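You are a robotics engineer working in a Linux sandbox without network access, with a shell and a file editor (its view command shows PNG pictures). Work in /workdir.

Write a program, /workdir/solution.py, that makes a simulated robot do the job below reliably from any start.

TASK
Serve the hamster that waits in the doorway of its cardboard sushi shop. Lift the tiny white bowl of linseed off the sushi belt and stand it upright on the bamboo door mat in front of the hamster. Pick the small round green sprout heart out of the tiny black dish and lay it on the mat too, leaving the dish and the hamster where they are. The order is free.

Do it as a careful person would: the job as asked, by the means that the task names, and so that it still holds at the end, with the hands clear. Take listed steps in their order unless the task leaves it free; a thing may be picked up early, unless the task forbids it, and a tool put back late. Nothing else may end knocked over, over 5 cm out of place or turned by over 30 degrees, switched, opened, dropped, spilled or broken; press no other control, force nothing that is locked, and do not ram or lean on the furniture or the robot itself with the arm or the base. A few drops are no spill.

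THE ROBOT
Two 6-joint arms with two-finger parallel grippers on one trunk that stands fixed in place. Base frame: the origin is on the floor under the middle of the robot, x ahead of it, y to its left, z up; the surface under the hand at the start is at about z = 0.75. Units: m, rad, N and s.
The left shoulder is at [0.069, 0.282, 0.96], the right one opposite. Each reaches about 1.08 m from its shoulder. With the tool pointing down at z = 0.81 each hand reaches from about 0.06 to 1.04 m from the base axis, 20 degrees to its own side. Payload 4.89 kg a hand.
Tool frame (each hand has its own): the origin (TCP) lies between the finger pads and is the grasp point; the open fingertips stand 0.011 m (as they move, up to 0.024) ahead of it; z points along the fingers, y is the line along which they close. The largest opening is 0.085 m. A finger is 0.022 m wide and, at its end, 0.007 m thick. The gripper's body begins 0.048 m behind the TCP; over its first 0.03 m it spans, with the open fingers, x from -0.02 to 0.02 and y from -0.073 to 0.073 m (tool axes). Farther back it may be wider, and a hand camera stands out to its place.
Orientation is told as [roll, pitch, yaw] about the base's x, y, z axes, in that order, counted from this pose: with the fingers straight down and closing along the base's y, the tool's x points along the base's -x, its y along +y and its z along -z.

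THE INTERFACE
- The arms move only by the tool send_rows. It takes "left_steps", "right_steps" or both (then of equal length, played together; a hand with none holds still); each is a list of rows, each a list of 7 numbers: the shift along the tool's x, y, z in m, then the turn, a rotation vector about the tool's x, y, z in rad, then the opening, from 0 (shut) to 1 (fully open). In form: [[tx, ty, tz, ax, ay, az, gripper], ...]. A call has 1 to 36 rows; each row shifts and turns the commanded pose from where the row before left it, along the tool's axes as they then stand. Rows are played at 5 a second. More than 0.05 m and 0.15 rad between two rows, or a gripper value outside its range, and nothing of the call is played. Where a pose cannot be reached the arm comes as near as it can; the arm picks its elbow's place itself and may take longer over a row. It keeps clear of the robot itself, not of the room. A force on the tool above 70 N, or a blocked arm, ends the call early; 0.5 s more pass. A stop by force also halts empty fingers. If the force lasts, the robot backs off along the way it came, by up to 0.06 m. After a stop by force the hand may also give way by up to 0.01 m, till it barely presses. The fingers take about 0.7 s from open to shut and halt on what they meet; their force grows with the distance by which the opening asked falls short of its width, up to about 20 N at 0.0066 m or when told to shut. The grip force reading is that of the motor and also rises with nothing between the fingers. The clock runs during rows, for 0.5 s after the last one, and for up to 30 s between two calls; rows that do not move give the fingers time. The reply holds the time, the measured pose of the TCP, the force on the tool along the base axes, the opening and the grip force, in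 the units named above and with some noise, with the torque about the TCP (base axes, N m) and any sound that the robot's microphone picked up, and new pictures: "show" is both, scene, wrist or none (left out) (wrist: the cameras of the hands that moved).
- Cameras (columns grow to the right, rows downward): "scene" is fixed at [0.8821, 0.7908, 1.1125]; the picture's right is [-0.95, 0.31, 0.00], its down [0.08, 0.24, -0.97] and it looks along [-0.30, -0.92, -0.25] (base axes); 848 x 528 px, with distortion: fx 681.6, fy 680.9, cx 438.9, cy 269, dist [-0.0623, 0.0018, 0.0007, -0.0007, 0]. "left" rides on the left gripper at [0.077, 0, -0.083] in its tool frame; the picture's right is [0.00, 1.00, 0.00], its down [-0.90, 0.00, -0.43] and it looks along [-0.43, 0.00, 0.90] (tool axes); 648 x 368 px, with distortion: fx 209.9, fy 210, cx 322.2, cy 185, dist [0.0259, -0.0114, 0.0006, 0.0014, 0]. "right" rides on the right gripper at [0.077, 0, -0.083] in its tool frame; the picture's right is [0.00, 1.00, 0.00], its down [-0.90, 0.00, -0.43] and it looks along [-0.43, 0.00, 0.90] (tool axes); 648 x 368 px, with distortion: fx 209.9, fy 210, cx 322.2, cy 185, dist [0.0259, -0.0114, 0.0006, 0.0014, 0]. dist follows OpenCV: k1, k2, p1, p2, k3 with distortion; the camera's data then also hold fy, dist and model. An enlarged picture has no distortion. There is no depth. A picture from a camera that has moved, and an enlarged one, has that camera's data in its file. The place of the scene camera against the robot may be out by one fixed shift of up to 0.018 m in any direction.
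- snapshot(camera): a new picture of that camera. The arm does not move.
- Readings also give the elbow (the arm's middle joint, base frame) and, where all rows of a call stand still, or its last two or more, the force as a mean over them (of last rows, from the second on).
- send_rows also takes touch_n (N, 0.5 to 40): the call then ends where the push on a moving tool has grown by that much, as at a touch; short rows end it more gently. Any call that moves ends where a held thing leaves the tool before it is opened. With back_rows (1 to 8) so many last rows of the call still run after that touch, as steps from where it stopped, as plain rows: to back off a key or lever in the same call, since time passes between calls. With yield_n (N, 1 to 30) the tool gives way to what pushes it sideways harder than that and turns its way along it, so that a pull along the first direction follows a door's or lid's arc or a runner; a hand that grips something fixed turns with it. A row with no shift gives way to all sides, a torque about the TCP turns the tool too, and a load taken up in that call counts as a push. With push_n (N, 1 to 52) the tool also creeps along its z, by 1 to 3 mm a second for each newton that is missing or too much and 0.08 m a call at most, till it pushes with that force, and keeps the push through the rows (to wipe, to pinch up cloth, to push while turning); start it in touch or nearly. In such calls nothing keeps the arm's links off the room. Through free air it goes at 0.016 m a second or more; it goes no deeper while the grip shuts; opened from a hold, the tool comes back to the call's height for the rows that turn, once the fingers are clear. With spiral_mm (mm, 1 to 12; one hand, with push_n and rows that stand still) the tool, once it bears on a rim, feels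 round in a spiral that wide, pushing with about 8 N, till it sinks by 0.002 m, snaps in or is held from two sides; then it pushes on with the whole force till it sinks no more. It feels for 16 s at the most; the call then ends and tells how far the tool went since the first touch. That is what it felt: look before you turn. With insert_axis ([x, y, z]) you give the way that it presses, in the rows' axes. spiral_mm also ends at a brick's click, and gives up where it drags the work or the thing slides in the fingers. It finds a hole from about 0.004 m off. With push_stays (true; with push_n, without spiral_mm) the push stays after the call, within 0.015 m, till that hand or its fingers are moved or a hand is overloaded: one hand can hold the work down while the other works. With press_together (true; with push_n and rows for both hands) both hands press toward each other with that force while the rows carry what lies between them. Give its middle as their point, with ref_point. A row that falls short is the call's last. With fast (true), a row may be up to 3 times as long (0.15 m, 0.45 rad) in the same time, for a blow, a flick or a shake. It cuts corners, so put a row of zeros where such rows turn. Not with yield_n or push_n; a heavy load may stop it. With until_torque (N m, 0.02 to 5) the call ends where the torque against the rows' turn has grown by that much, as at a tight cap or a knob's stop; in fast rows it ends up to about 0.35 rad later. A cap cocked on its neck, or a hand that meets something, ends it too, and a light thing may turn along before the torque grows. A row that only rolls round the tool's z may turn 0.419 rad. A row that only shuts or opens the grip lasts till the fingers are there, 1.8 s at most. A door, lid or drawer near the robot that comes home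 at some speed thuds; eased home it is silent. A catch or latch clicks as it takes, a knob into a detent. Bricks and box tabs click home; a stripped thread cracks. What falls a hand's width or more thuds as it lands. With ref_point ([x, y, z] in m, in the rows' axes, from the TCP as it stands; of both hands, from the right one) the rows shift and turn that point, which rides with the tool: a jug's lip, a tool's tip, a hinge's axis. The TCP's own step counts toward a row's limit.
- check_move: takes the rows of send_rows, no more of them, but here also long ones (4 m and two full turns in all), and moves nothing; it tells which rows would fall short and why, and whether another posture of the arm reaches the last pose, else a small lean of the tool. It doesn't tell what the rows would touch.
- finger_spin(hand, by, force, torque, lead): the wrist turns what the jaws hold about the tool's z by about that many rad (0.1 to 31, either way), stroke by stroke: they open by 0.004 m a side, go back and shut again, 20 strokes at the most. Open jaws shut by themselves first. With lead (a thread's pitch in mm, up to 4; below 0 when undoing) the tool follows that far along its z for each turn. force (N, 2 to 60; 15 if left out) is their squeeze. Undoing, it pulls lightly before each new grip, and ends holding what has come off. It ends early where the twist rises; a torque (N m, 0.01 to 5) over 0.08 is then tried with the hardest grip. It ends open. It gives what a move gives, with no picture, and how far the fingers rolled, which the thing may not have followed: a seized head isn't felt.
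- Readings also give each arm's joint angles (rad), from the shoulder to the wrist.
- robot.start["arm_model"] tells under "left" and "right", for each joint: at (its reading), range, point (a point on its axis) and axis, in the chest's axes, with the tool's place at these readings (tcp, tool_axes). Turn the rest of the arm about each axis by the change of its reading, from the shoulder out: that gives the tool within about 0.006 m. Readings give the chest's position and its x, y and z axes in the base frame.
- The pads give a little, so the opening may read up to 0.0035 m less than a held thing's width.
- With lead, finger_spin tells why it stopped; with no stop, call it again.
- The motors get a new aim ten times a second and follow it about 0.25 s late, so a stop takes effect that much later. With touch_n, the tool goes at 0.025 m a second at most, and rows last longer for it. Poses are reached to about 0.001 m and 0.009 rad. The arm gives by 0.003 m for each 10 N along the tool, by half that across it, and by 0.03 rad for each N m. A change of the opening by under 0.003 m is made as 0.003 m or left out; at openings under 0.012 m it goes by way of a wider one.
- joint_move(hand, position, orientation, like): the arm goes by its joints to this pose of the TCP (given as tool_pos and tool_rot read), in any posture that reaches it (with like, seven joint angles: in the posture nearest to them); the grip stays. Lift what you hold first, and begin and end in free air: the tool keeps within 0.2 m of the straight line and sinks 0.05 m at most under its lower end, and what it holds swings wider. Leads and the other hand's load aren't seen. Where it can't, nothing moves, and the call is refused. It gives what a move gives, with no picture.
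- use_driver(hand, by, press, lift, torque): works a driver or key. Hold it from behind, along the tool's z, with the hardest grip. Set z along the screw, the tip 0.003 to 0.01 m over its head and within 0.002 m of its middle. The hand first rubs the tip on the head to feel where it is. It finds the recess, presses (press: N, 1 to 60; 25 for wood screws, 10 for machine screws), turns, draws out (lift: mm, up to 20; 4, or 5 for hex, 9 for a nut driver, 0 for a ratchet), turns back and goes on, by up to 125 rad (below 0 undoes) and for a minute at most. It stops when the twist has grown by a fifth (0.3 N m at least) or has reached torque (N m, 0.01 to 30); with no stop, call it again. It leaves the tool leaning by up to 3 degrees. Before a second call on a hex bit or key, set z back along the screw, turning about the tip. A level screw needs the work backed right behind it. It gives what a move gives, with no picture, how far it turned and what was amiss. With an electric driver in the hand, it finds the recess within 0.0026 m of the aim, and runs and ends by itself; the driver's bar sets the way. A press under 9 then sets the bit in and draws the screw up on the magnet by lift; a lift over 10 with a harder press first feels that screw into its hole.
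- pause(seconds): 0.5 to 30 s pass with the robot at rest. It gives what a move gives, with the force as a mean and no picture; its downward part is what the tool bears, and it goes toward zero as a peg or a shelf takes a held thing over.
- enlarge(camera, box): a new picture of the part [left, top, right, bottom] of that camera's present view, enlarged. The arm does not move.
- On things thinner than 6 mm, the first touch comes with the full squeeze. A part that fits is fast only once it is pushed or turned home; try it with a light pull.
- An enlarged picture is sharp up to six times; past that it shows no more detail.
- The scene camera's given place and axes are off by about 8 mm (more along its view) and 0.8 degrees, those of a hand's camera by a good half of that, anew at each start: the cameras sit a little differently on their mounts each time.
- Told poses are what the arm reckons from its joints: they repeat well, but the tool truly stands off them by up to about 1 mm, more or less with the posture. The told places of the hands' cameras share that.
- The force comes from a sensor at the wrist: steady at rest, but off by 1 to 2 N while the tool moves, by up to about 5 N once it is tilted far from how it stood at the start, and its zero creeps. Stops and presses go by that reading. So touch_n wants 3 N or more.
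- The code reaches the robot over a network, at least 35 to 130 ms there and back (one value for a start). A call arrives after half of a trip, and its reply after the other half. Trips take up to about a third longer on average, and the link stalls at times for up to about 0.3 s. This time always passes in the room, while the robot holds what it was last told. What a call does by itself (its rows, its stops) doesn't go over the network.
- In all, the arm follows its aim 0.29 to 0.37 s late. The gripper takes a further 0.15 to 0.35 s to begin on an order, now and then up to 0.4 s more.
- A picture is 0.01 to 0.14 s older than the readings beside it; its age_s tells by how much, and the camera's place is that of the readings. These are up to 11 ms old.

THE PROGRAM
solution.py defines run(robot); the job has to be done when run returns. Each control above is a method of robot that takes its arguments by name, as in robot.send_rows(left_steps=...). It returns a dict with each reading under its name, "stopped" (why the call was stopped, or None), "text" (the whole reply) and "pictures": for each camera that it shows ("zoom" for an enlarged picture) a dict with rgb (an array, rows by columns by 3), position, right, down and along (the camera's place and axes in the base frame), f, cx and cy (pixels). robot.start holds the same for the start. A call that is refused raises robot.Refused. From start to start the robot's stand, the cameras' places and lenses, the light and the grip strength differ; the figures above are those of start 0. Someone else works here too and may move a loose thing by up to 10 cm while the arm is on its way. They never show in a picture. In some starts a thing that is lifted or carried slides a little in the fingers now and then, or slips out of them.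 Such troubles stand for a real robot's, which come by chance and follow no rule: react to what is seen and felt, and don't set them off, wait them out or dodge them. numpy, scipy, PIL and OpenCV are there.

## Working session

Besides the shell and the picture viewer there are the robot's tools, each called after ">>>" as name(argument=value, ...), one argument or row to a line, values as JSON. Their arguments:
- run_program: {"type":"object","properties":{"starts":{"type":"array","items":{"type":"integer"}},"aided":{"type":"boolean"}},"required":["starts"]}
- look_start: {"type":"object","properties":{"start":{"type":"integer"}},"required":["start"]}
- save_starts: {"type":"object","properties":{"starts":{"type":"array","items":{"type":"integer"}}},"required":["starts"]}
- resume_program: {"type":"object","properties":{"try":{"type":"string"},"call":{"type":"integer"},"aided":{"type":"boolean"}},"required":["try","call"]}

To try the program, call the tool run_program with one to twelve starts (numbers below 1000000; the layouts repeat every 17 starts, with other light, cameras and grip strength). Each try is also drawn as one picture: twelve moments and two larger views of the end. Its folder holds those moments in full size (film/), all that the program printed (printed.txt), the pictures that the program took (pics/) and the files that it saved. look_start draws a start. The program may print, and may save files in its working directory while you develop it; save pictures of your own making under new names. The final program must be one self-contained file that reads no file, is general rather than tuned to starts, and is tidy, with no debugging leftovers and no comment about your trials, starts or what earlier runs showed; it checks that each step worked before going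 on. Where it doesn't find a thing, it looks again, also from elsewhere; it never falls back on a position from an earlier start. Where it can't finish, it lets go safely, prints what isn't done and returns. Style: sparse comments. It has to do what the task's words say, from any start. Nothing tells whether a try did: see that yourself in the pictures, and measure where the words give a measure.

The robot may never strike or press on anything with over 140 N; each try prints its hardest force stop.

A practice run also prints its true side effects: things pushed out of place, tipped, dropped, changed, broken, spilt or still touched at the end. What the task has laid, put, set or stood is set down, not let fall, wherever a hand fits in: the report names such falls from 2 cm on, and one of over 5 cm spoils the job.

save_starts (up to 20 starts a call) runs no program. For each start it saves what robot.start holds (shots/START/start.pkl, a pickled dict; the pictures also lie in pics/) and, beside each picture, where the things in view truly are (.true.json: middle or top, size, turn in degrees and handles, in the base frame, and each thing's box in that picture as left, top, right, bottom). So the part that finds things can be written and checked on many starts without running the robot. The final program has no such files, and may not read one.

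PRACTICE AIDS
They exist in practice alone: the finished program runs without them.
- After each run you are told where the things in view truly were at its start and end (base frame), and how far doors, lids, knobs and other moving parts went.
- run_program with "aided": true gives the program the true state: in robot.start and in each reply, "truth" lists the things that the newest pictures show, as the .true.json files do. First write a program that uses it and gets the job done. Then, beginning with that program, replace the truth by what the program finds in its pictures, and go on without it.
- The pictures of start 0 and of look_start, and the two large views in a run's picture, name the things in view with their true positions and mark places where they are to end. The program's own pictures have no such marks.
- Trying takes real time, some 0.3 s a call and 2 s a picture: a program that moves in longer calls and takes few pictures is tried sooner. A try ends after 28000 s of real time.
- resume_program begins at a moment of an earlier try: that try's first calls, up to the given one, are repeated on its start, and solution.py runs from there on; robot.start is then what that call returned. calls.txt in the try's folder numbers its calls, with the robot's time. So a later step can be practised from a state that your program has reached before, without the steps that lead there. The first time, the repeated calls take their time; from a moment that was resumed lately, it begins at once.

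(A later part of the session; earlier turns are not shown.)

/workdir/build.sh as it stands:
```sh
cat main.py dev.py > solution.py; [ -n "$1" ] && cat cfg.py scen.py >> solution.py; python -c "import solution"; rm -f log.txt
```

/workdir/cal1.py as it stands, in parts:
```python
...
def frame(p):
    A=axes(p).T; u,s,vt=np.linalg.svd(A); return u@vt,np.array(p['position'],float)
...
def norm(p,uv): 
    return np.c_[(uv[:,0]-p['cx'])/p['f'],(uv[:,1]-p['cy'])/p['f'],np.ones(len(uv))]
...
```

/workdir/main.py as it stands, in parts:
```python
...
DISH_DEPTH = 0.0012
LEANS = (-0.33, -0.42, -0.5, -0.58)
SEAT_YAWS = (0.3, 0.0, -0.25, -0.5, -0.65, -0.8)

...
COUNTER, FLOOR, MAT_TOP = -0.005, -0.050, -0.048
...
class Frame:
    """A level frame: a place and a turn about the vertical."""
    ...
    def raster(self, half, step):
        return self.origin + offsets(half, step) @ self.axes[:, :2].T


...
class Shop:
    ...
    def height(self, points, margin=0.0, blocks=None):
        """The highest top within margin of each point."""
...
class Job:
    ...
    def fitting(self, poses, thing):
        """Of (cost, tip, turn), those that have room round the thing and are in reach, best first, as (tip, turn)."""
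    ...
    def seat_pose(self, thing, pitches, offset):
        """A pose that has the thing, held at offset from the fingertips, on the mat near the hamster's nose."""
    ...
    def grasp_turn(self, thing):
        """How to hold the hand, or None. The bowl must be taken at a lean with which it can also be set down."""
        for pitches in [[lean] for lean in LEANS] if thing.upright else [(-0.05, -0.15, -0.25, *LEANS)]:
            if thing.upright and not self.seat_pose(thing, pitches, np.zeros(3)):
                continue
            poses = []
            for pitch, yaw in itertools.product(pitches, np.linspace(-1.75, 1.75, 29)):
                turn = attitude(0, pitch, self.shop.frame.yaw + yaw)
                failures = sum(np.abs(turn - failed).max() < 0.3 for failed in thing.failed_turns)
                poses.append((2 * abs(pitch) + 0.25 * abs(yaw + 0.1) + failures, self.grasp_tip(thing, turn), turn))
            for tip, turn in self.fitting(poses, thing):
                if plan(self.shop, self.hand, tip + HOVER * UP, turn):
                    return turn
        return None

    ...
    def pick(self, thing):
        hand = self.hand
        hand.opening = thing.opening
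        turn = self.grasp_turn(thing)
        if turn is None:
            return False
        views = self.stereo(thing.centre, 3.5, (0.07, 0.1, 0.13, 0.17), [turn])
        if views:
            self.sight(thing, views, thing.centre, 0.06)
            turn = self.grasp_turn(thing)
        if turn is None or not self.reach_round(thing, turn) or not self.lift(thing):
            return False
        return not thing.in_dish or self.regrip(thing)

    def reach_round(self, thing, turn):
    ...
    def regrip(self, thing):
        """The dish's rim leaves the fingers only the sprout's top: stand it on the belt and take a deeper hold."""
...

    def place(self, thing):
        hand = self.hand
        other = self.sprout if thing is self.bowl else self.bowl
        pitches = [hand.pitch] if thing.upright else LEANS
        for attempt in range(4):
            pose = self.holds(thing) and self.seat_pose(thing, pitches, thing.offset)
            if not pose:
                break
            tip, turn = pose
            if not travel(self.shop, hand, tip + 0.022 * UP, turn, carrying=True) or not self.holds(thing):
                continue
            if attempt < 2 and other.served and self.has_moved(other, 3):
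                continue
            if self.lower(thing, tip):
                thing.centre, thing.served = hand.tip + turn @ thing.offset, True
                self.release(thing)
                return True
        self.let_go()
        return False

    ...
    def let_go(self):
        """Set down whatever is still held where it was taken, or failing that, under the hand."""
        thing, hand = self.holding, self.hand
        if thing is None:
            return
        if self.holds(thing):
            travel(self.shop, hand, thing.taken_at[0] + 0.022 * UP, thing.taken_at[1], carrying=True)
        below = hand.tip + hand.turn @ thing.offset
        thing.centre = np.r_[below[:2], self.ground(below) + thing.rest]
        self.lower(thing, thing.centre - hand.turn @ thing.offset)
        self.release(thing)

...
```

```bash
cd /workdir; cat > cfg.py <<'EOF'
SCEN = {1: dict(slip=('Sprout', .15)), 3: dict(slip=('Bowl', .2)), 2: dict(slip=('Sprout', .9)), 7: dict(put=('Bowl', .052, .05))}
EOF
sh build.sh s; python -c "import ast;ast.parse(open('solution.py').read())"
```

```text
(no output)
```

>>> run_program(
  starts=[1,3,2,7],
  aided=true,
)

```text
start 1: the program ran to its end; ended at 232 s after 257 calls; force stops 0; side effects: none; picture: runs/031_start1/film.png
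truly, at the start (base frame, m): mini bowl middle [0.739, 0.338, 0.813], turned -90.0 degrees; bamboo door mat top [0.92, 0.034, 0.758], turned -90.0 degrees; sprout heart middle [0.808, 0.059, 0.809], turned -90.0 degrees; direction lever middle [0.604, -0.19, 0.814], turned to -24.0 degrees (shut -24.0, open 24.0); speed dial middle [0.612, -0.137, 0.802], turned to 0.0 degrees (shut -120.0, open 120.0); belt switch middle [0.612, -0.082, 0.798], turned to -11.0 degrees (shut -11.0, open 11.0); lap reset button middle [0.664, -0.216, 0.814], slid to -0.0 (shut 0.0, open 0.002); lantern switch middle [0.612, -0.23, 0.798], turned to -11.0 degrees (shut -11.0, open 11.0); carrot cube middle [0.584, 0.447, 0.765], turned -93.0 degrees; carrot cube middle [0.612, 0.44, 0.765], turned -109.0 degrees; mini sushi roll middle [0.583, 0.482, 0.765], turned -69.0 degrees; mini sushi roll middle [0.612, 0.469, 0.765], turned -114.0 degrees; broccoli floret middle [0.637, 0.445, 0.766], turned -98.0 degrees; egg mini sushi middle [0.583, 0.514, 0.765], turned -105.0 degrees; egg mini sushi middle [0.613, 0.501, 0.765], turned -96.0 degrees; dried chicken shred middle [0.697, 0.266, 0.809], turned -42.0 degrees
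truly, at the end (base frame, m): mini bowl middle [0.922, 0.058, 0.765], turned -97.0 degrees; bamboo door mat top [0.92, 0.034, 0.758], turned -90.0 degrees; sprout heart middle [0.918, 0.009, 0.764], turned -166.0 degrees; bamboo blind middle [0.962, 0.039, 0.845], turned to -0.0 degrees (shut 0.0, open 185.0); black mini dish middle [0.808, 0.062, 0.804], turned -86.0 degrees; red mini plate middle [0.796, 0.105, 0.808], turned -84.0 degrees; cardboard mini stool middle [0.862, 0.148, 0.773], turned -65.0 degrees; hamster figure middle [0.984, 0.049, 0.779], turned -90.0 degrees; bamboo door mat middle [0.935, 0.034, 0.757], turned -90.0 degrees; mini gourd ornament middle [0.745, 0.14, 0.819], turned -90.0 degrees; mini pagoda ornament middle [0.744, 0.169, 0.82], turned -95.0 degrees; mini bonsai ornament middle [0.748, 0.197, 0.818], turned -96.0 degrees; red mini plate middle [0.697, 0.121, 0.808], turned -82.0 degrees; mini cask ornament middle [0.745, 0.226, 0.815], turned -102.0 degrees; sand bath tin middle [1.068, 0.105, 0.773], turned -90.0 degrees; white mini plate middle [0.698, 0.185, 0.808], turned -90.0 degrees
truly, parts that move: direction lever turns from -24 (shut) to 24 (open) degrees: -24 at the start, -24 to -24 on the way, -24 at the end; speed dial turns from -120 (shut) to 120 (open) degrees: 0 at the start, 0 to 0 on the way, 0 at the end; belt switch turns from -11 (shut) to 11 (open) degrees: -11 at the start, -11 to -11 on the way, -11 at the end; lap reset button slides from 0 (shut) to 2 (open) mm: -0 at the start, -0 to -0 on the way, -0 at the end; lantern switch turns from -11 (shut) to 11 (open) degrees: -11 at the start, -11 to -11 on the way, -11 at the end; bamboo blind turns from 0 (shut) to 185 (open) degrees: -0 at the start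, -0 to -0 on the way, -0 at the end
Done: the bowl of linseed is on the mat.
Done: the sprout heart is on the mat.

start 3: the program ran to its end; ended at 198 s after 249 calls; force stops 0; side effects: bowl white was dropped, not set down; picture: runs/031_start3/film.png
truly, at the start (base frame, m): mini bowl middle [0.739, 0.288, 0.813], turned -90.0 degrees; bamboo door mat top [0.92, -0.016, 0.758], turned -90.0 degrees; sprout heart middle [0.808, 0.009, 0.809], turned -90.0 degrees; direction lever middle [0.604, -0.24, 0.814], turned to -24.0 degrees (shut -24.0, open 24.0); speed dial middle [0.612, -0.187, 0.802], turned to 0.0 degrees (shut -120.0, open 120.0); lap reset button middle [0.664, -0.266, 0.814], slid to -0.0 (shut 0.0, open 0.002); lantern switch middle [0.612, -0.28, 0.798], turned to -11.0 degrees (shut -11.0, open 11.0); dried chicken shred middle [0.697, 0.216, 0.809], turned -42.0 degrees; chequered mini plate middle [0.697, 0.216, 0.808], turned -70.0 degrees; belt switch middle [0.612, -0.132, 0.798], turned to -11.0 degrees (shut -11.0, open 11.0); mini teapot ornament middle [0.744, 0.206, 0.818], turned -112.0 degrees; white mini plate middle [0.8, 0.252, 0.808], turned -90.0 degrees; mini cask ornament middle [0.745, 0.176, 0.815], turned -102.0 degrees; broccoli floret middle [0.637, 0.395, 0.766], turned -98.0 degrees; dusting brush middle [0.78, -0.198, 0.831], turned -91.0 degrees; mini bonsai ornament middle [0.748, 0.147, 0.818], turned -96.0 degrees
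truly, at the end (base frame, m): mini bowl middle [0.846, 0.288, 0.763], turned -78.0 degrees; bamboo door mat top [0.92, -0.016, 0.758], turned -90.0 degrees; sprout heart middle [0.918, -0.041, 0.764], turned -120.0 degrees; bamboo blind middle [0.962, -0.011, 0.845], turned to -0.0 degrees (shut 0.0, open 185.0); black mini dish middle [0.808, 0.01, 0.804], turned -90.0 degrees; red mini plate middle [0.796, 0.055, 0.808], turned -84.0 degrees; cardboard mini stool middle [0.862, 0.098, 0.773], turned -65.0 degrees; hamster figure middle [0.984, -0.001, 0.779], turned -90.0 degrees; bamboo door mat middle [0.936, -0.016, 0.757], turned -90.0 degrees; mini gourd ornament middle [0.745, 0.09, 0.819], turned -90.0 degrees; cress sprig middle [0.806, 0.163, 0.807], turned -25.0 degrees; mini pagoda ornament middle [0.744, 0.119, 0.82], turned -95.0 degrees; mini bonsai ornament middle [0.748, 0.147, 0.818], turned -96.0 degrees; red mini plate middle [0.697, 0.071, 0.808], turned -82.0 degrees; mini cask ornament middle [0.745, 0.176, 0.815], turned -102.0 degrees; sand bath tin middle [1.068, 0.055, 0.773], turned -90.0 degrees
truly, parts that move: direction lever turns from -24 (shut) to 24 (open) degrees: -24 at the start, -24 to -24 on the way, -24 at the end; speed dial turns from -120 (shut) to 120 (open) degrees: 0 at the start, 0 to 0 on the way, 0 at the end; lap reset button slides from 0 (shut) to 2 (open) mm: -0 at the start, -0 to -0 on the way, -0 at the end; lantern switch turns from -11 (shut) to 11 (open) degrees: -11 at the start, -11 to -11 on the way, -11 at the end; belt switch turns from -11 (shut) to 11 (open) degrees: -11 at the start, -11 to -11 on the way, -11 at the end; bamboo blind turns from 0 (shut) to 185 (open) degrees: -0 at the start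, -0 to -0 on the way, -0 at the end; bedroom lid turns from 0 (shut) to 105 (open) degrees: -0 at the start, -0 to -0 on the way, -0 at the end
Not done: the bowl of linseed is not on the mat.
Done: the sprout heart is on the mat.

start 2: the program ran to its end; ended at 190 s after 246 calls; force stops 0; side effects: none; picture: runs/031_start2/film.png
truly, at the start (base frame, m): mini bowl middle [0.789, 0.338, 0.813], turned -90.0 degrees; bamboo door mat top [0.97, 0.034, 0.758], turned -90.0 degrees; sprout heart middle [0.858, 0.059, 0.809], turned -90.0 degrees; lap reset button middle [0.714, -0.216, 0.814], slid to -0.0 (shut 0.0, open 0.002); direction lever middle [0.654, -0.19, 0.814], turned to -24.0 degrees (shut -24.0, open 24.0); lantern switch middle [0.662, -0.23, 0.798], turned to -11.0 degrees (shut -11.0, open 11.0); speed dial middle [0.662, -0.137, 0.802], turned to 0.0 degrees (shut -120.0, open 120.0); belt switch middle [0.662, -0.082, 0.798], turned to -11.0 degrees (shut -11.0, open 11.0); dusting brush middle [0.83, -0.148, 0.831], turned -91.0 degrees; lid middle [0.78, -0.46, 0.96], turned -90.0 degrees; water dish middle [0.65, -0.32, 0.765], turned -90.0 degrees; brush pot middle [0.83, -0.13, 0.793], turned -90.0 degrees; belt switch box cord middle [0.82, -0.292, 0.76]; belt switch box plug middle [0.897, -0.355, 0.835], turned -90.0 degrees; water bottle middle [0.78, -0.46, 0.856], turned -90.0 degrees; sponge middle [0.65, -0.43, 0.766]
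truly, at the end (base frame, m): mini bowl middle [0.972, 0.059, 0.765], turned -97.0 degrees; bamboo door mat top [0.97, 0.034, 0.758], turned -90.0 degrees; sprout heart middle [0.967, 0.01, 0.764], turned -131.0 degrees; red mini plate middle [0.846, 0.105, 0.808], turned -84.0 degrees; black mini dish middle [0.859, 0.06, 0.804], turned -88.0 degrees; mini gourd ornament middle [0.795, 0.14, 0.819], turned -90.0 degrees; mini pagoda ornament middle [0.794, 0.169, 0.82], turned -95.0 degrees; cardboard mini stool middle [0.912, 0.148, 0.773], turned -65.0 degrees; mini bonsai ornament middle [0.798, 0.197, 0.818], turned -96.0 degrees; bamboo blind middle [1.012, 0.039, 0.845], turned to -0.0 degrees (shut 0.0, open 185.0); red mini plate middle [0.747, 0.121, 0.808], turned -82.0 degrees; mini cask ornament middle [0.795, 0.226, 0.815], turned -102.0 degrees; white mini plate middle [0.748, 0.185, 0.808], turned -90.0 degrees; mini teapot ornament middle [0.794, 0.256, 0.818], turned -112.0 degrees; bamboo door mat middle [0.986, 0.034, 0.757], turned -90.0 degrees; hamster figure middle [1.034, 0.049, 0.779], turned -90.0 degrees
truly, parts that move: lap reset button slides from 0 (shut) to 2 (open) mm: -0 at the start, -0 to -0 on the way, -0 at the end; direction lever turns from -24 (shut) to 24 (open) degrees: -24 at the start, -24 to -24 on the way, -24 at the end; lantern switch turns from -11 (shut) to 11 (open) degrees: -11 at the start, -11 to -11 on the way, -11 at the end; speed dial turns from -120 (shut) to 120 (open) degrees: 0 at the start, 0 to 0 on the way, 0 at the end; belt switch turns from -11 (shut) to 11 (open) degrees: -11 at the start, -11 to -11 on the way, -11 at the end; bamboo blind turns from 0 (shut) to 185 (open) degrees: -0 at the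 start, -0 to -0 on the way, -0 at the end
Done: the bowl of linseed is on the mat.
Done: the sprout heart is on the mat.

start 7: the program ran to its end; ended at 218 s after 239 calls; force stops 0; side effects: none; picture: runs/031_start7/film.png
truly, at the start (base frame, m): mini bowl middle [0.739, 0.338, 0.813], turned -90.0 degrees; bamboo door mat top [0.92, 0.034, 0.758], turned -90.0 degrees; sprout heart middle [0.808, 0.059, 0.809], turned -90.0 degrees; direction lever middle [0.604, -0.19, 0.814], turned to -24.0 degrees (shut -24.0, open 24.0); speed dial middle [0.612, -0.137, 0.802], turned to 0.0 degrees (shut -120.0, open 120.0); lap reset button middle [0.664, -0.216, 0.814], slid to -0.0 (shut 0.0, open 0.002); belt switch middle [0.612, -0.082, 0.798], turned to -11.0 degrees (shut -11.0, open 11.0); dusting brush middle [0.78, -0.148, 0.831], turned -91.0 degrees; carrot cube middle [0.584, 0.447, 0.765], turned -93.0 degrees; mini sushi roll middle [0.612, 0.469, 0.765], turned -114.0 degrees; mini sushi roll middle [0.583, 0.482, 0.765], turned -69.0 degrees; carrot cube middle [0.612, 0.44, 0.765], turned -109.0 degrees; lantern switch middle [0.612, -0.23, 0.798], turned to -11.0 degrees (shut -11.0, open 11.0); broccoli floret middle [0.637, 0.445, 0.766], turned -98.0 degrees; egg mini sushi middle [0.613, 0.501, 0.765], turned -96.0 degrees; egg mini sushi middle [0.583, 0.514, 0.765], turned -105.0 degrees
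truly, at the end (base frame, m): mini bowl middle [0.922, 0.061, 0.765], turned -84.0 degrees; bamboo door mat top [0.92, 0.034, 0.758], turned -90.0 degrees; sprout heart middle [0.921, 0.015, 0.764], turned -120.0 degrees; bamboo blind middle [0.962, 0.039, 0.845], turned to -0.0 degrees (shut 0.0, open 185.0); black mini dish middle [0.808, 0.06, 0.804], turned -90.0 degrees; red mini plate middle [0.796, 0.105, 0.808], turned -84.0 degrees; cardboard mini stool middle [0.862, 0.148, 0.773], turned -65.0 degrees; hamster figure middle [0.984, 0.049, 0.779], turned -90.0 degrees; bamboo door mat middle [0.936, 0.034, 0.757], turned -90.0 degrees; mini gourd ornament middle [0.745, 0.14, 0.819], turned -90.0 degrees; cress sprig middle [0.806, 0.213, 0.807], turned -25.0 degrees; mini pagoda ornament middle [0.744, 0.169, 0.82], turned -95.0 degrees; mini bonsai ornament middle [0.748, 0.197, 0.818], turned -96.0 degrees; red mini plate middle [0.697, 0.121, 0.808], turned -82.0 degrees; mini cask ornament middle [0.745, 0.226, 0.815], turned -102.0 degrees; sand bath tin middle [1.068, 0.105, 0.773], turned -90.0 degrees
truly, parts that move: direction lever turns from -24 (shut) to 24 (open) degrees: -24 at the start, -24 to -24 on the way, -24 at the end; speed dial turns from -120 (shut) to 120 (open) degrees: 0 at the start, 0 to 0 on the way, 0 at the end; lap reset button slides from 0 (shut) to 2 (open) mm: -0 at the start, -0 to -0 on the way, -0 at the end; belt switch turns from -11 (shut) to 11 (open) degrees: -11 at the start, -11 to -11 on the way, -11 at the end; lantern switch turns from -11 (shut) to 11 (open) degrees: -11 at the start, -11 to -11 on the way, -11 at the end; bamboo blind turns from 0 (shut) to 185 (open) degrees: -0 at the start, -0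 to -0 on the way, -0 at the end
Done: the bowl of linseed is on the mat.
Done: the sprout heart is on the mat.
```

```bash
cd /workdir && grep -v '   short' runs/031_start3/log.txt | cut -c1-200 | sed -n 10,70p; ls runs/031_start3 runs/031_start3/film
```

```text
  48.2 best_match 0.81 [933.7 -15.7 758. ] 0.010 cpu0.1
  48.2 find_hamster [961.5  -4.4 786. ] cpu0.0
  55.2 fit    mini bowl 3 q0.78 [737.8 288.4 813.6] err [-1.2  0.4  0.6] cpu0.0
  55.2 sight the bowl of linseed True [737.8 288.4 813. ] err [-1.2  0.4  0. ] served False dish False cpu0.5
  55.2 seat_pose (array([920.4,   9.2, 765. ]), [-0.0, -0.33, -0.24]) cpu0.0
  55.2 grasp_turn (array([738.1, 288.3, 812.1]), [0.0, -0.33, -0.11]) cpu0.1
  62.8 fit    mini bowl 3 q0.78 [738.4 288.9 813.4] err [-0.6  0.9  0.4] cpu0.0
  62.8 sight the bowl of linseed True [738.4 288.9 813. ] err [-0.6  0.9  0. ] served False dish False cpu0.1
  62.8 seat_pose (array([920.4,   9.2, 765. ]), [-0.0, -0.33, -0.24]) cpu0.0
  62.8 grasp_turn (array([738.7, 288.9, 812.1]), [0.0, -0.33, -0.11]) cpu0.1
  66.3 fit    mini bowl 2 q0.80 [738.9 288.8 813. ] err [-0.1  0.8  0. ] cpu0.0
  68.4    rows 6 touch [730.8 289.5 842.4] F [0.9, -1.0, 2.1] w 0.0381 0.0  
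  71.1    rows 4 touch [731.1 290.5 835. ] F [-0.5, -1.8, 1.2] w 0.0381 0.0  
  76.8    rows 3  [731.2 290.3 844.5] F [0.5, -1.2, 0.4] w 0.0251 18.1  
  76.8 pick the bowl of linseed True offset [ 0.  -0.6 -0.8] cpu0.4
  76.8 seat_pose (array([920.8,   9.7, 764.3]), [-0.0, -0.34, -0.24]) cpu0.0
  80.9    rows 14  [837.7 291.4 861.1] F [0.6, -1.7, 1.3] w 0.0251 17.9  
  80.9 STAGED SLIP at [845.7 290.3 838. ]
  82.8    rows 1  [837.7 291.4 861. ] F [0.6, -1.6, 1.2] w 0.0291 0.1  
  84.4    rows 1  [837.7 291.4 861. ] F [0.5, -1.8, 1.6] w 0.018 0.1  
  85.5 travel False (array([920.8,   9.7, 786.3]), [-0.0, -0.34, -0.24]) cpu0.3
  88.9 place the bowl of linseed False [845.3 289.7 763. ] err [-0.7  1.7  0. ] cpu0.3
  97.8 best_match 0.81 [933.7 -15.7 758. ] 0.010 cpu0.3
  97.8 best_match 0.81 [933.7 -15.7 758. ] -0.015 cpu0.1
  97.8 find_hamster [961.6  -5.4 786. ] cpu0.0
 106.5 fit    mini bowl 3 q0.77 [845.5 288.7 763.8] err [-0.5  0.7  0.8] cpu0.0
 106.5 sight the bowl of linseed True [845.5 288.7 763. ] err [-0.5  0.7  0. ] served False dish False cpu0.4
 106.5 seat_pose (array([920.4,   8.2, 765. ]), [-0.0, -0.33, -0.24]) cpu0.0
 106.5 seat_pose (array([920.4,   8.2, 765. ]), [-0.0, -0.42, -0.24]) cpu0.0
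 106.5 seat_pose (array([920.4,   8.2, 765. ]), [-0.0, -0.5, -0.24]) cpu0.0
 106.5 seat_pose (array([920.5,   4.2, 765.5]), [0.0, -0.58, 0.31]) cpu0.0
 106.5 grasp_turn None cpu0.2
 106.5 pick the bowl of linseed False offset [ 0.  -0.6 -0.8] cpu0.2
 113.0 fit    mini bowl 3 q0.77 [845.4 288.8 764.5] err [-0.6  0.8  1.5] cpu0.0
 113.0 sight the bowl of linseed True [845.4 288.8 763. ] err [-0.6  0.8  0. ] served False dish False cpu0.4
 113.0 seat_pose (array([920.4,   8.2, 765. ]), [-0.0, -0.33, -0.24]) cpu0.0
 113.0 seat_pose (array([920.4,   8.2, 765. ]), [-0.0, -0.42, -0.24]) cpu0.0
 113.0 seat_pose (array([920.4,   8.2, 765. ]), [-0.0, -0.5, -0.24]) cpu0.0
 113.0 seat_pose (array([920.5,   4.2, 765.5]), [0.0, -0.58, 0.31]) cpu0.0
 113.0 grasp_turn None cpu0.2
 113.0 pick the bowl of linseed False offset [ 0.  -0.6 -0.8] cpu0.2
 119.6 fit    mini bowl 3 q0.79 [845.5 289.  764.2] err [-0.5  1.   1.2] cpu0.0
 119.6 sight the bowl of linseed True [845.5 289.  763. ] err [-0.5  1.   0. ] served False dish False cpu0.4
 119.6 seat_pose (array([920.4,   8.2, 765. ]), [-0.0, -0.33, -0.24]) cpu0.0
 119.6 seat_pose (array([920.4,   8.2, 765. ]), [-0.0, -0.42, -0.24]) cpu0.0
 119.6 seat_pose (array([920.4,   8.2, 765. ]), [-0.0, -0.5, -0.24]) cpu0.0
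 119.6 seat_pose (array([920.5,   4.2, 765.5]), [0.0, -0.58, 0.31]) cpu0.0
 119.6 grasp_turn None cpu0.2
 119.6 pick the bowl of linseed False offset [ 0.  -0.6 -0.8] cpu0.2
 126.2 fit    mini bowl 3 q0.80 [845.2 288.9 764.9] err [-0.8  0.9  1.9] cpu0.0
 126.2 sight the bowl of linseed True [845.2 288.9 763. ] err [-0.8  0.9  0. ] served False dish False cpu0.4
 126.2 seat_pose (array([920.4,   8.2, 765. ]), [-0.0, -0.33, -0.24]) cpu0.0
 126.2 seat_pose (array([920.4,   8.2, 765. ]), [-0.0, -0.42, -0.24]) cpu0.0
 126.2 seat_pose (array([920.4,   8.2, 765. ]), [-0.0, -0.5, -0.24]) cpu0.0
 126.2 seat_pose (array([920.5,   4.2, 765.5]), [0.0, -0.58, 0.31]) cpu0.0
 126.2 grasp_turn None cpu0.2
 126.2 pick the bowl of linseed False offset [ 0.  -0.6 -0.8] cpu0.2
 132.9 fit    mini bowl 3 q0.75 [845.3 288.9 764.3] err [-0.7  0.9  1.3] cpu0.0
 132.9 sight the bowl of linseed True [845.3 288.9 763. ] err [-0.7  0.9  0. ] served False dish False cpu0.4
 132.9 seat_pose (array([920.4,   8.2, 765. ]), [-0.0, -0.33, -0.24]) cpu0.0
 132.9 seat_pose (array([920.4,   8.2, 765. ]), [-0.0, -0.42, -0.24]) cpu0.0
runs/031_start3:
calls.txt
film
film.png
log.txt
pics
pics.pkl
printed.txt
solution.py

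runs/031_start3/film:
00_0s.png
01_17s.png
02_30s.png
03_49s.png
04_65s.png
05_83s.png
06_95s.png
07_114s.png
08_133s.png
09_156s.png
10_175s.png
11_198s.png
```

View /workdir/runs/031_start3/film.png

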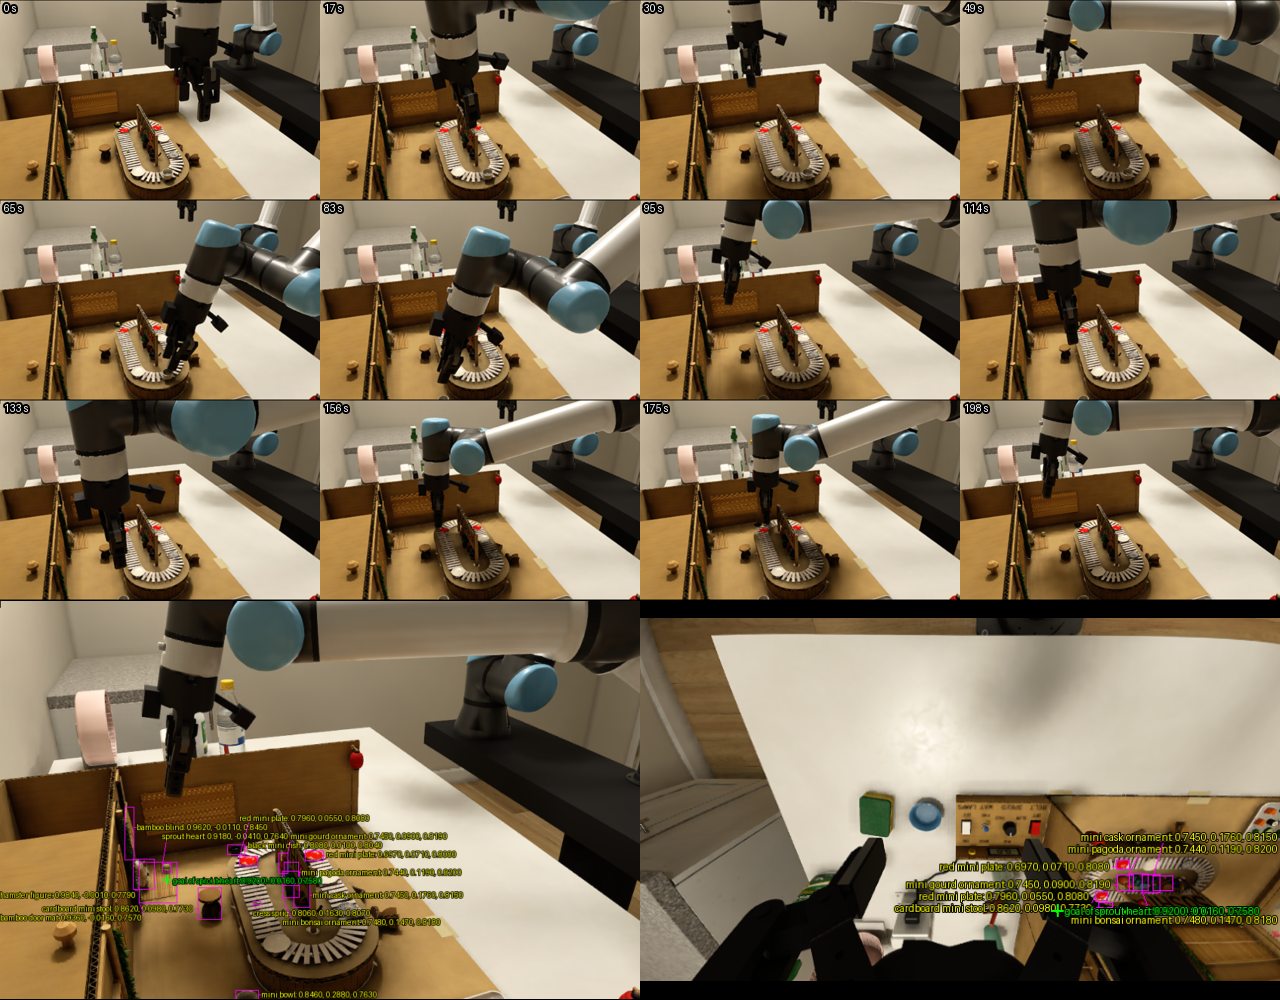

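```bash
cd /workdir && python - <<'EOF'
s = open('main.py').read()
s = s.replace('''LEANS = (-0.33, -0.42, -0.5, -0.58)
''', '''STEEP = (-0.05, -0.15)
LEANS = (-0.33, -0.42, -0.5, -0.58)
''')
old = '''        """How to hold the hand, or None. The bowl must be taken at a lean with which it can also be set down."""
        for pitches in [[lean] for lean in LEANS] if thing.upright else [(-0.05, -0.15, -0.25, *LEANS)]:
            if thing.upright and not self.seat_pose(thing, pitches, np.zeros(3)):
                continue
            poses = []
'''
new = '''        """How to hold the hand, or None. The bowl is best taken at a lean with which it can also be served."""
        serving = ([lean] for lean in LEANS if self.seat_pose(thing, [lean], np.zeros(3)))
        for pitches in itertools.chain(serving, [STEEP]) if thing.upright else [(*STEEP, -0.25, *LEANS)]:
            poses = []
'''
assert old in s
s = s.replace(old, new)
old = '''        return not thing.in_dish or self.regrip(thing)
'''
new = '''        if thing.upright and hand.pitch > STEEP[-1] - 0.05:
            self.set_aside(thing)
            return False
        return not thing.in_dish or self.regrip(thing)
'''
assert old in s
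s = s.replace(old, new)
old = '''    def place(self, thing):
'''
new = '''    def set_aside(self, thing):
        """Stand the thing on the nearest open floor, where the hand has room to lean."""
        turn = self.hand.turn
        middle = np.r_[thing.centre[:2], self.shop.frame.origin[2] + FLOOR + thing.rest]
        spots = Frame(middle).raster(0.12, 0.01).reshape(-1, 3)
        poses = [(np.linalg.norm(spot - middle), spot - turn @ thing.offset, turn)
                 for spot in spots[self.shop.height(spots, 0.045) < middle[2]]]
        thing.refuge = next(self.fitting(poses, thing), thing.refuge)
        self.let_go()

    def place(self, thing):
'''
assert old in s
s = s.replace(old, new)
s = s.replace('taken_at', 'refuge')
s = s.replace('"""Set down whatever is still held where it was taken, or failing that, under the hand."""',
              '"""Set down whatever is still held: at its refuge (where it was taken), or else under the hand."""')
open('main.py', 'w').write(s)
EOF
diff main_v4.py main.py; grep -n taken_at dev.py scen.py; sh build.sh s
```

```text
26a27
> STEEP = (-0.05, -0.15)
285c286
<         self.offset = self.taken_at = None
---
>         self.offset = self.refuge = None
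814,817c815,817
<         """How to hold the hand, or None. The bowl must be taken at a lean with which it can also be set down."""
<         for pitches in [[lean] for lean in LEANS] if thing.upright else [(-0.05, -0.15, -0.25, *LEANS)]:
<             if thing.upright and not self.seat_pose(thing, pitches, np.zeros(3)):
<                 continue
---
>         """How to hold the hand, or None. The bowl is best taken at a lean with which it can also be served."""
>         serving = ([lean] for lean in LEANS if self.seat_pose(thing, [lean], np.zeros(3)))
>         for pitches in itertools.chain(serving, [STEEP]) if thing.upright else [(*STEEP, -0.25, *LEANS)]:
842a843,845
>         if thing.upright and hand.pitch > STEEP[-1] - 0.05:
>             self.set_aside(thing)
>             return False
869c872
<         thing.offset, thing.taken_at = hand.turn.T @ (thing.centre - hand.tip), (hand.tip, hand.turn)
---
>         thing.offset, thing.refuge = hand.turn.T @ (thing.centre - hand.tip), (hand.tip, hand.turn)
901a905,914
>     def set_aside(self, thing):
>         """Stand the thing on the nearest open floor, where the hand has room to lean."""
>         turn = self.hand.turn
>         middle = np.r_[thing.centre[:2], self.shop.frame.origin[2] + FLOOR + thing.rest]
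>         spots = Frame(middle).raster(0.12, 0.01).reshape(-1, 3)
>         poses = [(np.linalg.norm(spot - middle), spot - turn @ thing.offset, turn)
>                  for spot in spots[self.shop.height(spots, 0.045) < middle[2]]]
>         thing.refuge = next(self.fitting(poses, thing), thing.refuge)
>         self.let_go()
> 
937c950
<         """Set down whatever is still held where it was taken, or failing that, under the hand."""
---
>         """Set down whatever is still held: at its refuge (where it was taken), or else under the hand."""
942c955
<             travel(self.shop, hand, thing.taken_at[0] + 0.022 * UP, thing.taken_at[1], carrying=True)
---
>             travel(self.shop, hand, thing.refuge[0] + 0.022 * UP, thing.refuge[1], carrying=True)
dev.py:60:_wrap(Job, 'regrip', lambda r, j, th: f'{r} {_err(th)} {_pose(th.taken_at)}')
```

```bash
cd /workdir && sed -i 's/th.taken_at/th.refuge/' dev.py && sh build.sh s && python -c "import ast;ast.parse(open('solution.py').read())" && awk 'length>120' main.py | wc -l
```

```text
0
```

>>> run_program(
  starts=[3],
  aided=true,
)

```text
start 3: the program ran to its end; ended at 221 s after 243 calls; force stops 0; side effects: none; picture: runs/032_start3/film.png
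truly, at the start (base frame, m): mini bowl middle [0.739, 0.288, 0.813], turned -90.0 degrees; bamboo door mat top [0.92, -0.016, 0.758], turned -90.0 degrees; sprout heart middle [0.808, 0.009, 0.809], turned -90.0 degrees; direction lever middle [0.604, -0.24, 0.814], turned to -24.0 degrees (shut -24.0, open 24.0); speed dial middle [0.612, -0.187, 0.802], turned to 0.0 degrees (shut -120.0, open 120.0); lap reset button middle [0.664, -0.266, 0.814], slid to -0.0 (shut 0.0, open 0.002); lantern switch middle [0.612, -0.28, 0.798], turned to -11.0 degrees (shut -11.0, open 11.0); dried chicken shred middle [0.697, 0.216, 0.809], turned -42.0 degrees; chequered mini plate middle [0.697, 0.216, 0.808], turned -70.0 degrees; belt switch middle [0.612, -0.132, 0.798], turned to -11.0 degrees (shut -11.0, open 11.0); mini teapot ornament middle [0.744, 0.206, 0.818], turned -112.0 degrees; white mini plate middle [0.8, 0.252, 0.808], turned -90.0 degrees; mini cask ornament middle [0.745, 0.176, 0.815], turned -102.0 degrees; broccoli floret middle [0.637, 0.395, 0.766], turned -98.0 degrees; dusting brush middle [0.78, -0.198, 0.831], turned -91.0 degrees; mini bonsai ornament middle [0.748, 0.147, 0.818], turned -96.0 degrees
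truly, at the end (base frame, m): mini bowl middle [0.921, 0.009, 0.765], turned -109.0 degrees; bamboo door mat top [0.921, -0.016, 0.758], turned -90.0 degrees; sprout heart middle [0.92, -0.039, 0.764], turned -120.0 degrees; bamboo blind middle [0.962, -0.011, 0.845], turned to -0.0 degrees (shut 0.0, open 185.0); black mini dish middle [0.808, 0.01, 0.804], turned -90.0 degrees; red mini plate middle [0.796, 0.055, 0.808], turned -84.0 degrees; cardboard mini stool middle [0.862, 0.098, 0.773], turned -65.0 degrees; hamster figure middle [0.984, -0.001, 0.779], turned -90.0 degrees; bamboo door mat middle [0.936, -0.016, 0.757], turned -90.0 degrees; mini gourd ornament middle [0.745, 0.09, 0.819], turned -90.0 degrees; cress sprig middle [0.806, 0.163, 0.807], turned -25.0 degrees; mini pagoda ornament middle [0.744, 0.119, 0.82], turned -95.0 degrees; mini bonsai ornament middle [0.748, 0.147, 0.818], turned -96.0 degrees; red mini plate middle [0.697, 0.071, 0.808], turned -82.0 degrees; mini cask ornament middle [0.745, 0.176, 0.815], turned -102.0 degrees; sand bath tin middle [1.068, 0.055, 0.773], turned -90.0 degrees
truly, parts that move: direction lever turns from -24 (shut) to 24 (open) degrees: -24 at the start, -24 to -24 on the way, -24 at the end; speed dial turns from -120 (shut) to 120 (open) degrees: 0 at the start, 0 to 0 on the way, 0 at the end; lap reset button slides from 0 (shut) to 2 (open) mm: -0 at the start, -0 to -0 on the way, -0 at the end; lantern switch turns from -11 (shut) to 11 (open) degrees: -11 at the start, -11 to -11 on the way, -11 at the end; belt switch turns from -11 (shut) to 11 (open) degrees: -11 at the start, -11 to -11 on the way, -11 at the end; bamboo blind turns from 0 (shut) to 185 (open) degrees: -0 at the start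, -0 to -0 on the way, -0 at the end; bedroom lid turns from 0 (shut) to 105 (open) degrees: -0 at the start, -0 to -0 on the way, -0 at the end
Done: the bowl of linseed is on the mat.
Done: the sprout heart is on the mat.
```

```bash
cd /workdir && grep -v '   short' runs/032_start3/log.txt | grep -v 'rows\|seat_pose\|best_match' | cut -c1-180 | sed -n 8,45p
```

```text
  62.7 fit    mini bowl 3 q0.77 [738.2 288.6 813.4] err [-0.8  0.6  0.4] cpu0.0
  62.7 sight the bowl of linseed True [738.2 288.6 813. ] err [-0.8  0.6  0. ] served False dish False cpu0.1
  62.7 grasp_turn (array([738.5, 288.5, 812.1]), [-0.0, -0.33, -0.12]) cpu0.1
  66.1 fit    mini bowl 2 q0.81 [738.7 288.9 813. ] err [-0.3  0.9  0. ] cpu0.0
  77.4 pick the bowl of linseed True offset [-0.4 -0.5 -1. ] cpu0.3
  81.5 STAGED SLIP at [845.8 289.4 836.9]
  86.3 travel False (array([920.6,   9.5, 785.9]), [0.0, -0.33, -0.25]) cpu0.3
  89.5 place the bowl of linseed False [845.7 289.  763. ] err [-3.3  5.   0. ] cpu0.3
  98.3 find_hamster [960.5  -5.  786. ] cpu0.0
 107.1 fit    mini bowl 3 q0.76 [848.9 285.1 762.9] err [-0.1  1.1 -0.1] cpu0.0
 107.1 sight the bowl of linseed True [848.9 285.1 763. ] err [-0.1  1.1  0. ] served False dish False cpu0.5
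 107.1 grasp_turn (array([849.2, 285.2, 762.1]), [0.0, -0.33, 0.25]) cpu0.1
 114.9 sight the bowl of linseed False [848.9 285.1 763. ] err [-0.1  1.1  0. ] served False dish False cpu0.0
 114.9 grasp_turn (array([849.2, 285.2, 762.1]), [0.0, -0.33, 0.25]) cpu0.1
 127.6 pick the bowl of linseed True offset [-0.4  0.6 -0.5] cpu0.3
 139.9 travel True (array([920.2,   8.5, 786.4]), [-0.0, -0.33, -0.25]) cpu0.3
 146.7 place the bowl of linseed True [920.3   8.5 764.8] err [-0.7 -0.5 -0.2] cpu0.4
 155.0 fit    mini bowl 3 q0.76 [920.1   9.  764.9] err [-0.9  0.  -0.1] cpu0.0
 155.0 sight the bowl of linseed True [920.1   9.  765. ] err [-0.9  0.   0. ] served True dish False cpu0.2
 155.0 find_hamster [963.5  -5.  786. ] cpu0.0
 161.5 fit    sprout heart 3 q0.86 [805.7  11.2 812.6] err [-2.3  2.2  3.6] cpu0.1
 161.5 sight the sprout heart True [805.7  11.2 809. ] err [-2.3  2.2  0. ] served False dish True cpu0.4
 161.5 grasp_turn (array([805.8,  11.2, 807.8]), [0.0, -0.05, -0.13]) cpu0.1
 168.9 fit    sprout heart 3 q0.90 [807.  10. 810.] err [-1.  1.  1.] cpu0.1
 168.9 sight the sprout heart True [807.  10. 809.] err [-1.  1.  0.] served False dish True cpu0.1
 168.9 grasp_turn (array([807. ,  10. , 807.8]), [0.0, -0.05, -0.13]) cpu0.1
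 172.1 fit    sprout heart 2 q0.80 [808.1  10.1 809. ] err [0.1 1.1 0. ] cpu0.0
 196.7 regrip True [776.  23. 812.] err [  0.   0. -10.] (array([780.6,  22.5, 807.9]), [0.01, -0.05, -0.25]) cpu0.1
 196.7 pick the sprout heart True offset [ 4.3 -0.6 -4.3] cpu0.5
 203.7 travel True (array([921.2, -41.8, 785.1]), [-0.0, -0.33, -0.65]) cpu0.3
 204.8 fit    mini bowl 2 q0.72 [920.5   9.5 765. ] err [-0.5  0.5  0. ] cpu0.0
 210.2    TRUTH sprout heart [920. -39. 764.] moved [ 3. -1. -1.] tilt 0
 211.9 place the sprout heart True [916.8 -38.5 764.7] err [-3.2  0.5  0.7] cpu0.5
 220.9 fit    mini bowl 3 q0.77 [920.9   9.7 764.9] err [-0.1  0.7 -0.1] cpu0.0
 220.9 sight the bowl of linseed True [920.9   9.7 765. ] err [-0.1  0.7  0. ] served True dish True cpu0.2
 220.9 fit    sprout heart 3 q0.80 [919.6 -38.3 764.8] err [-0.4  0.7  0.8] cpu0.1
 220.9 sight the sprout heart True [919.6 -38.3 764. ] err [-0.4  0.7  0. ] served True dish True cpu0.2
 220.9 find_hamster [963.5  -4.  786. ] cpu0.0
```

```bash
cd /workdir && awk '{print}' runs/031_start3/calls.txt | cut -c1-110 | awk 'NR>=78 && NR<=100'; grep -n "dish" dev.py | cut -c1-200; echo "SCEN = {}" > cfg.py; sh build.sh
```

```text
78 62.9 s enlarge
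79 63.2 s check_move
80 63.3 s check_move
81 63.5 s check_move
82 63.6 s check_move
83 65.2 s send_rows
84 66.3 s pause
85 66.4 s enlarge
86 68.4 s send_rows
87 69.5 s pause
88 71.1 s send_rows
89 72.2 s pause
90 74.3 s send_rows
91 75.4 s pause
92 76.8 s send_rows
93 76.9 s check_move
94 77.3 s check_move
95 80.9 s send_rows
96 82.8 s send_rows
97 84.4 s send_rows
98 85.5 s pause
99 87.1 s send_rows
100 88.9 s send_rows
9:_NAMES = ('mini bowl', 'sprout heart', 'black mini dish', 'bamboo door mat', 'hamster figure')
54:_wrap(Job, 'sight', lambda r, j, th, *a: f'{th.name} {r} {_err(th)} served {th.served} dish {"dish" in j.shop.loose}')
```

>>> resume_program(
  try="031_start3",
  call=100,
  aided=true,
)

```text
start 3: the program ran to its end; ended at 93 s after 3 calls; force stops 0; side effects: bowl white was dropped, not set down; picture: runs/033_start3/film.png
truly, at the start (base frame, m): mini bowl middle [0.739, 0.288, 0.813], turned -90.0 degrees; bamboo door mat top [0.92, -0.016, 0.758], turned -90.0 degrees; sprout heart middle [0.808, 0.009, 0.809], turned -90.0 degrees; direction lever middle [0.604, -0.24, 0.814], turned to -24.0 degrees (shut -24.0, open 24.0); speed dial middle [0.612, -0.187, 0.802], turned to 0.0 degrees (shut -120.0, open 120.0); lap reset button middle [0.664, -0.266, 0.814], slid to -0.0 (shut 0.0, open 0.002); lantern switch middle [0.612, -0.28, 0.798], turned to -11.0 degrees (shut -11.0, open 11.0); dried chicken shred middle [0.697, 0.216, 0.809], turned -42.0 degrees; chequered mini plate middle [0.697, 0.216, 0.808], turned -70.0 degrees; belt switch middle [0.612, -0.132, 0.798], turned to -11.0 degrees (shut -11.0, open 11.0); mini teapot ornament middle [0.744, 0.206, 0.818], turned -112.0 degrees; white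 mini plate middle [0.8, 0.252, 0.808], turned -90.0 degrees; mini cask ornament middle [0.745, 0.176, 0.815], turned -102.0 degrees; broccoli floret middle [0.637, 0.395, 0.766], turned -98.0 degrees; dusting brush middle [0.78, -0.198, 0.831], turned -91.0 degrees; mini bonsai ornament middle [0.748, 0.147, 0.818], turned -96.0 degrees
truly, at the end (base frame, m): mini bowl middle [0.846, 0.288, 0.763], turned -78.0 degrees; bamboo door mat top [0.92, -0.016, 0.758], turned -90.0 degrees; sprout heart middle [0.808, 0.009, 0.809], turned -90.0 degrees; mini cask ornament middle [0.745, 0.176, 0.815], turned -102.0 degrees; dried chicken shred middle [0.697, 0.216, 0.809], turned -42.0 degrees; mini teapot ornament middle [0.744, 0.206, 0.818], turned -112.0 degrees; chequered mini plate middle [0.697, 0.216, 0.808], turned -70.0 degrees; mini bonsai ornament middle [0.748, 0.147, 0.818], turned -96.0 degrees; white mini plate middle [0.698, 0.135, 0.808], turned -90.0 degrees; mini pagoda ornament middle [0.744, 0.119, 0.82], turned -95.0 degrees; mini gourd ornament middle [0.745, 0.09, 0.819], turned -90.0 degrees; white mini plate middle [0.8, 0.252, 0.808], turned -90.0 degrees; cress sprig middle [0.806, 0.163, 0.807], turned -25.0 degrees; red mini plate middle [0.697, 0.071, 0.808], turned -82.0 degrees; cardboard mini stool middle [0.636, 0.204, 0.77], turned -88.0 degrees; direction lever middle [0.604, -0.24, 0.814], turned to -24.0 degrees (shut -24.0, open 24.0)
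truly, parts that move: direction lever turns from -24 (shut) to 24 (open) degrees: -24 at the start, -24 to -24 on the way, -24 at the end; speed dial turns from -120 (shut) to 120 (open) degrees: 0 at the start, 0 to 0 on the way, 0 at the end; lap reset button slides from 0 (shut) to 2 (open) mm: -0 at the start, -0 to -0 on the way, -0 at the end; lantern switch turns from -11 (shut) to 11 (open) degrees: -11 at the start, -11 to -11 on the way, -11 at the end; belt switch turns from -11 (shut) to 11 (open) degrees: -11 at the start, -11 to -11 on the way, -11 at the end; bamboo blind turns from 0 (shut) to 185 (open) degrees: -0 at the start, -0 to -0 on the way, -0 at the end; bedroom lid turns from 0 (shut) to 105 (open) degrees: -0 at the start, -0 to -0 on the way, -0 at the end
CRASH
```

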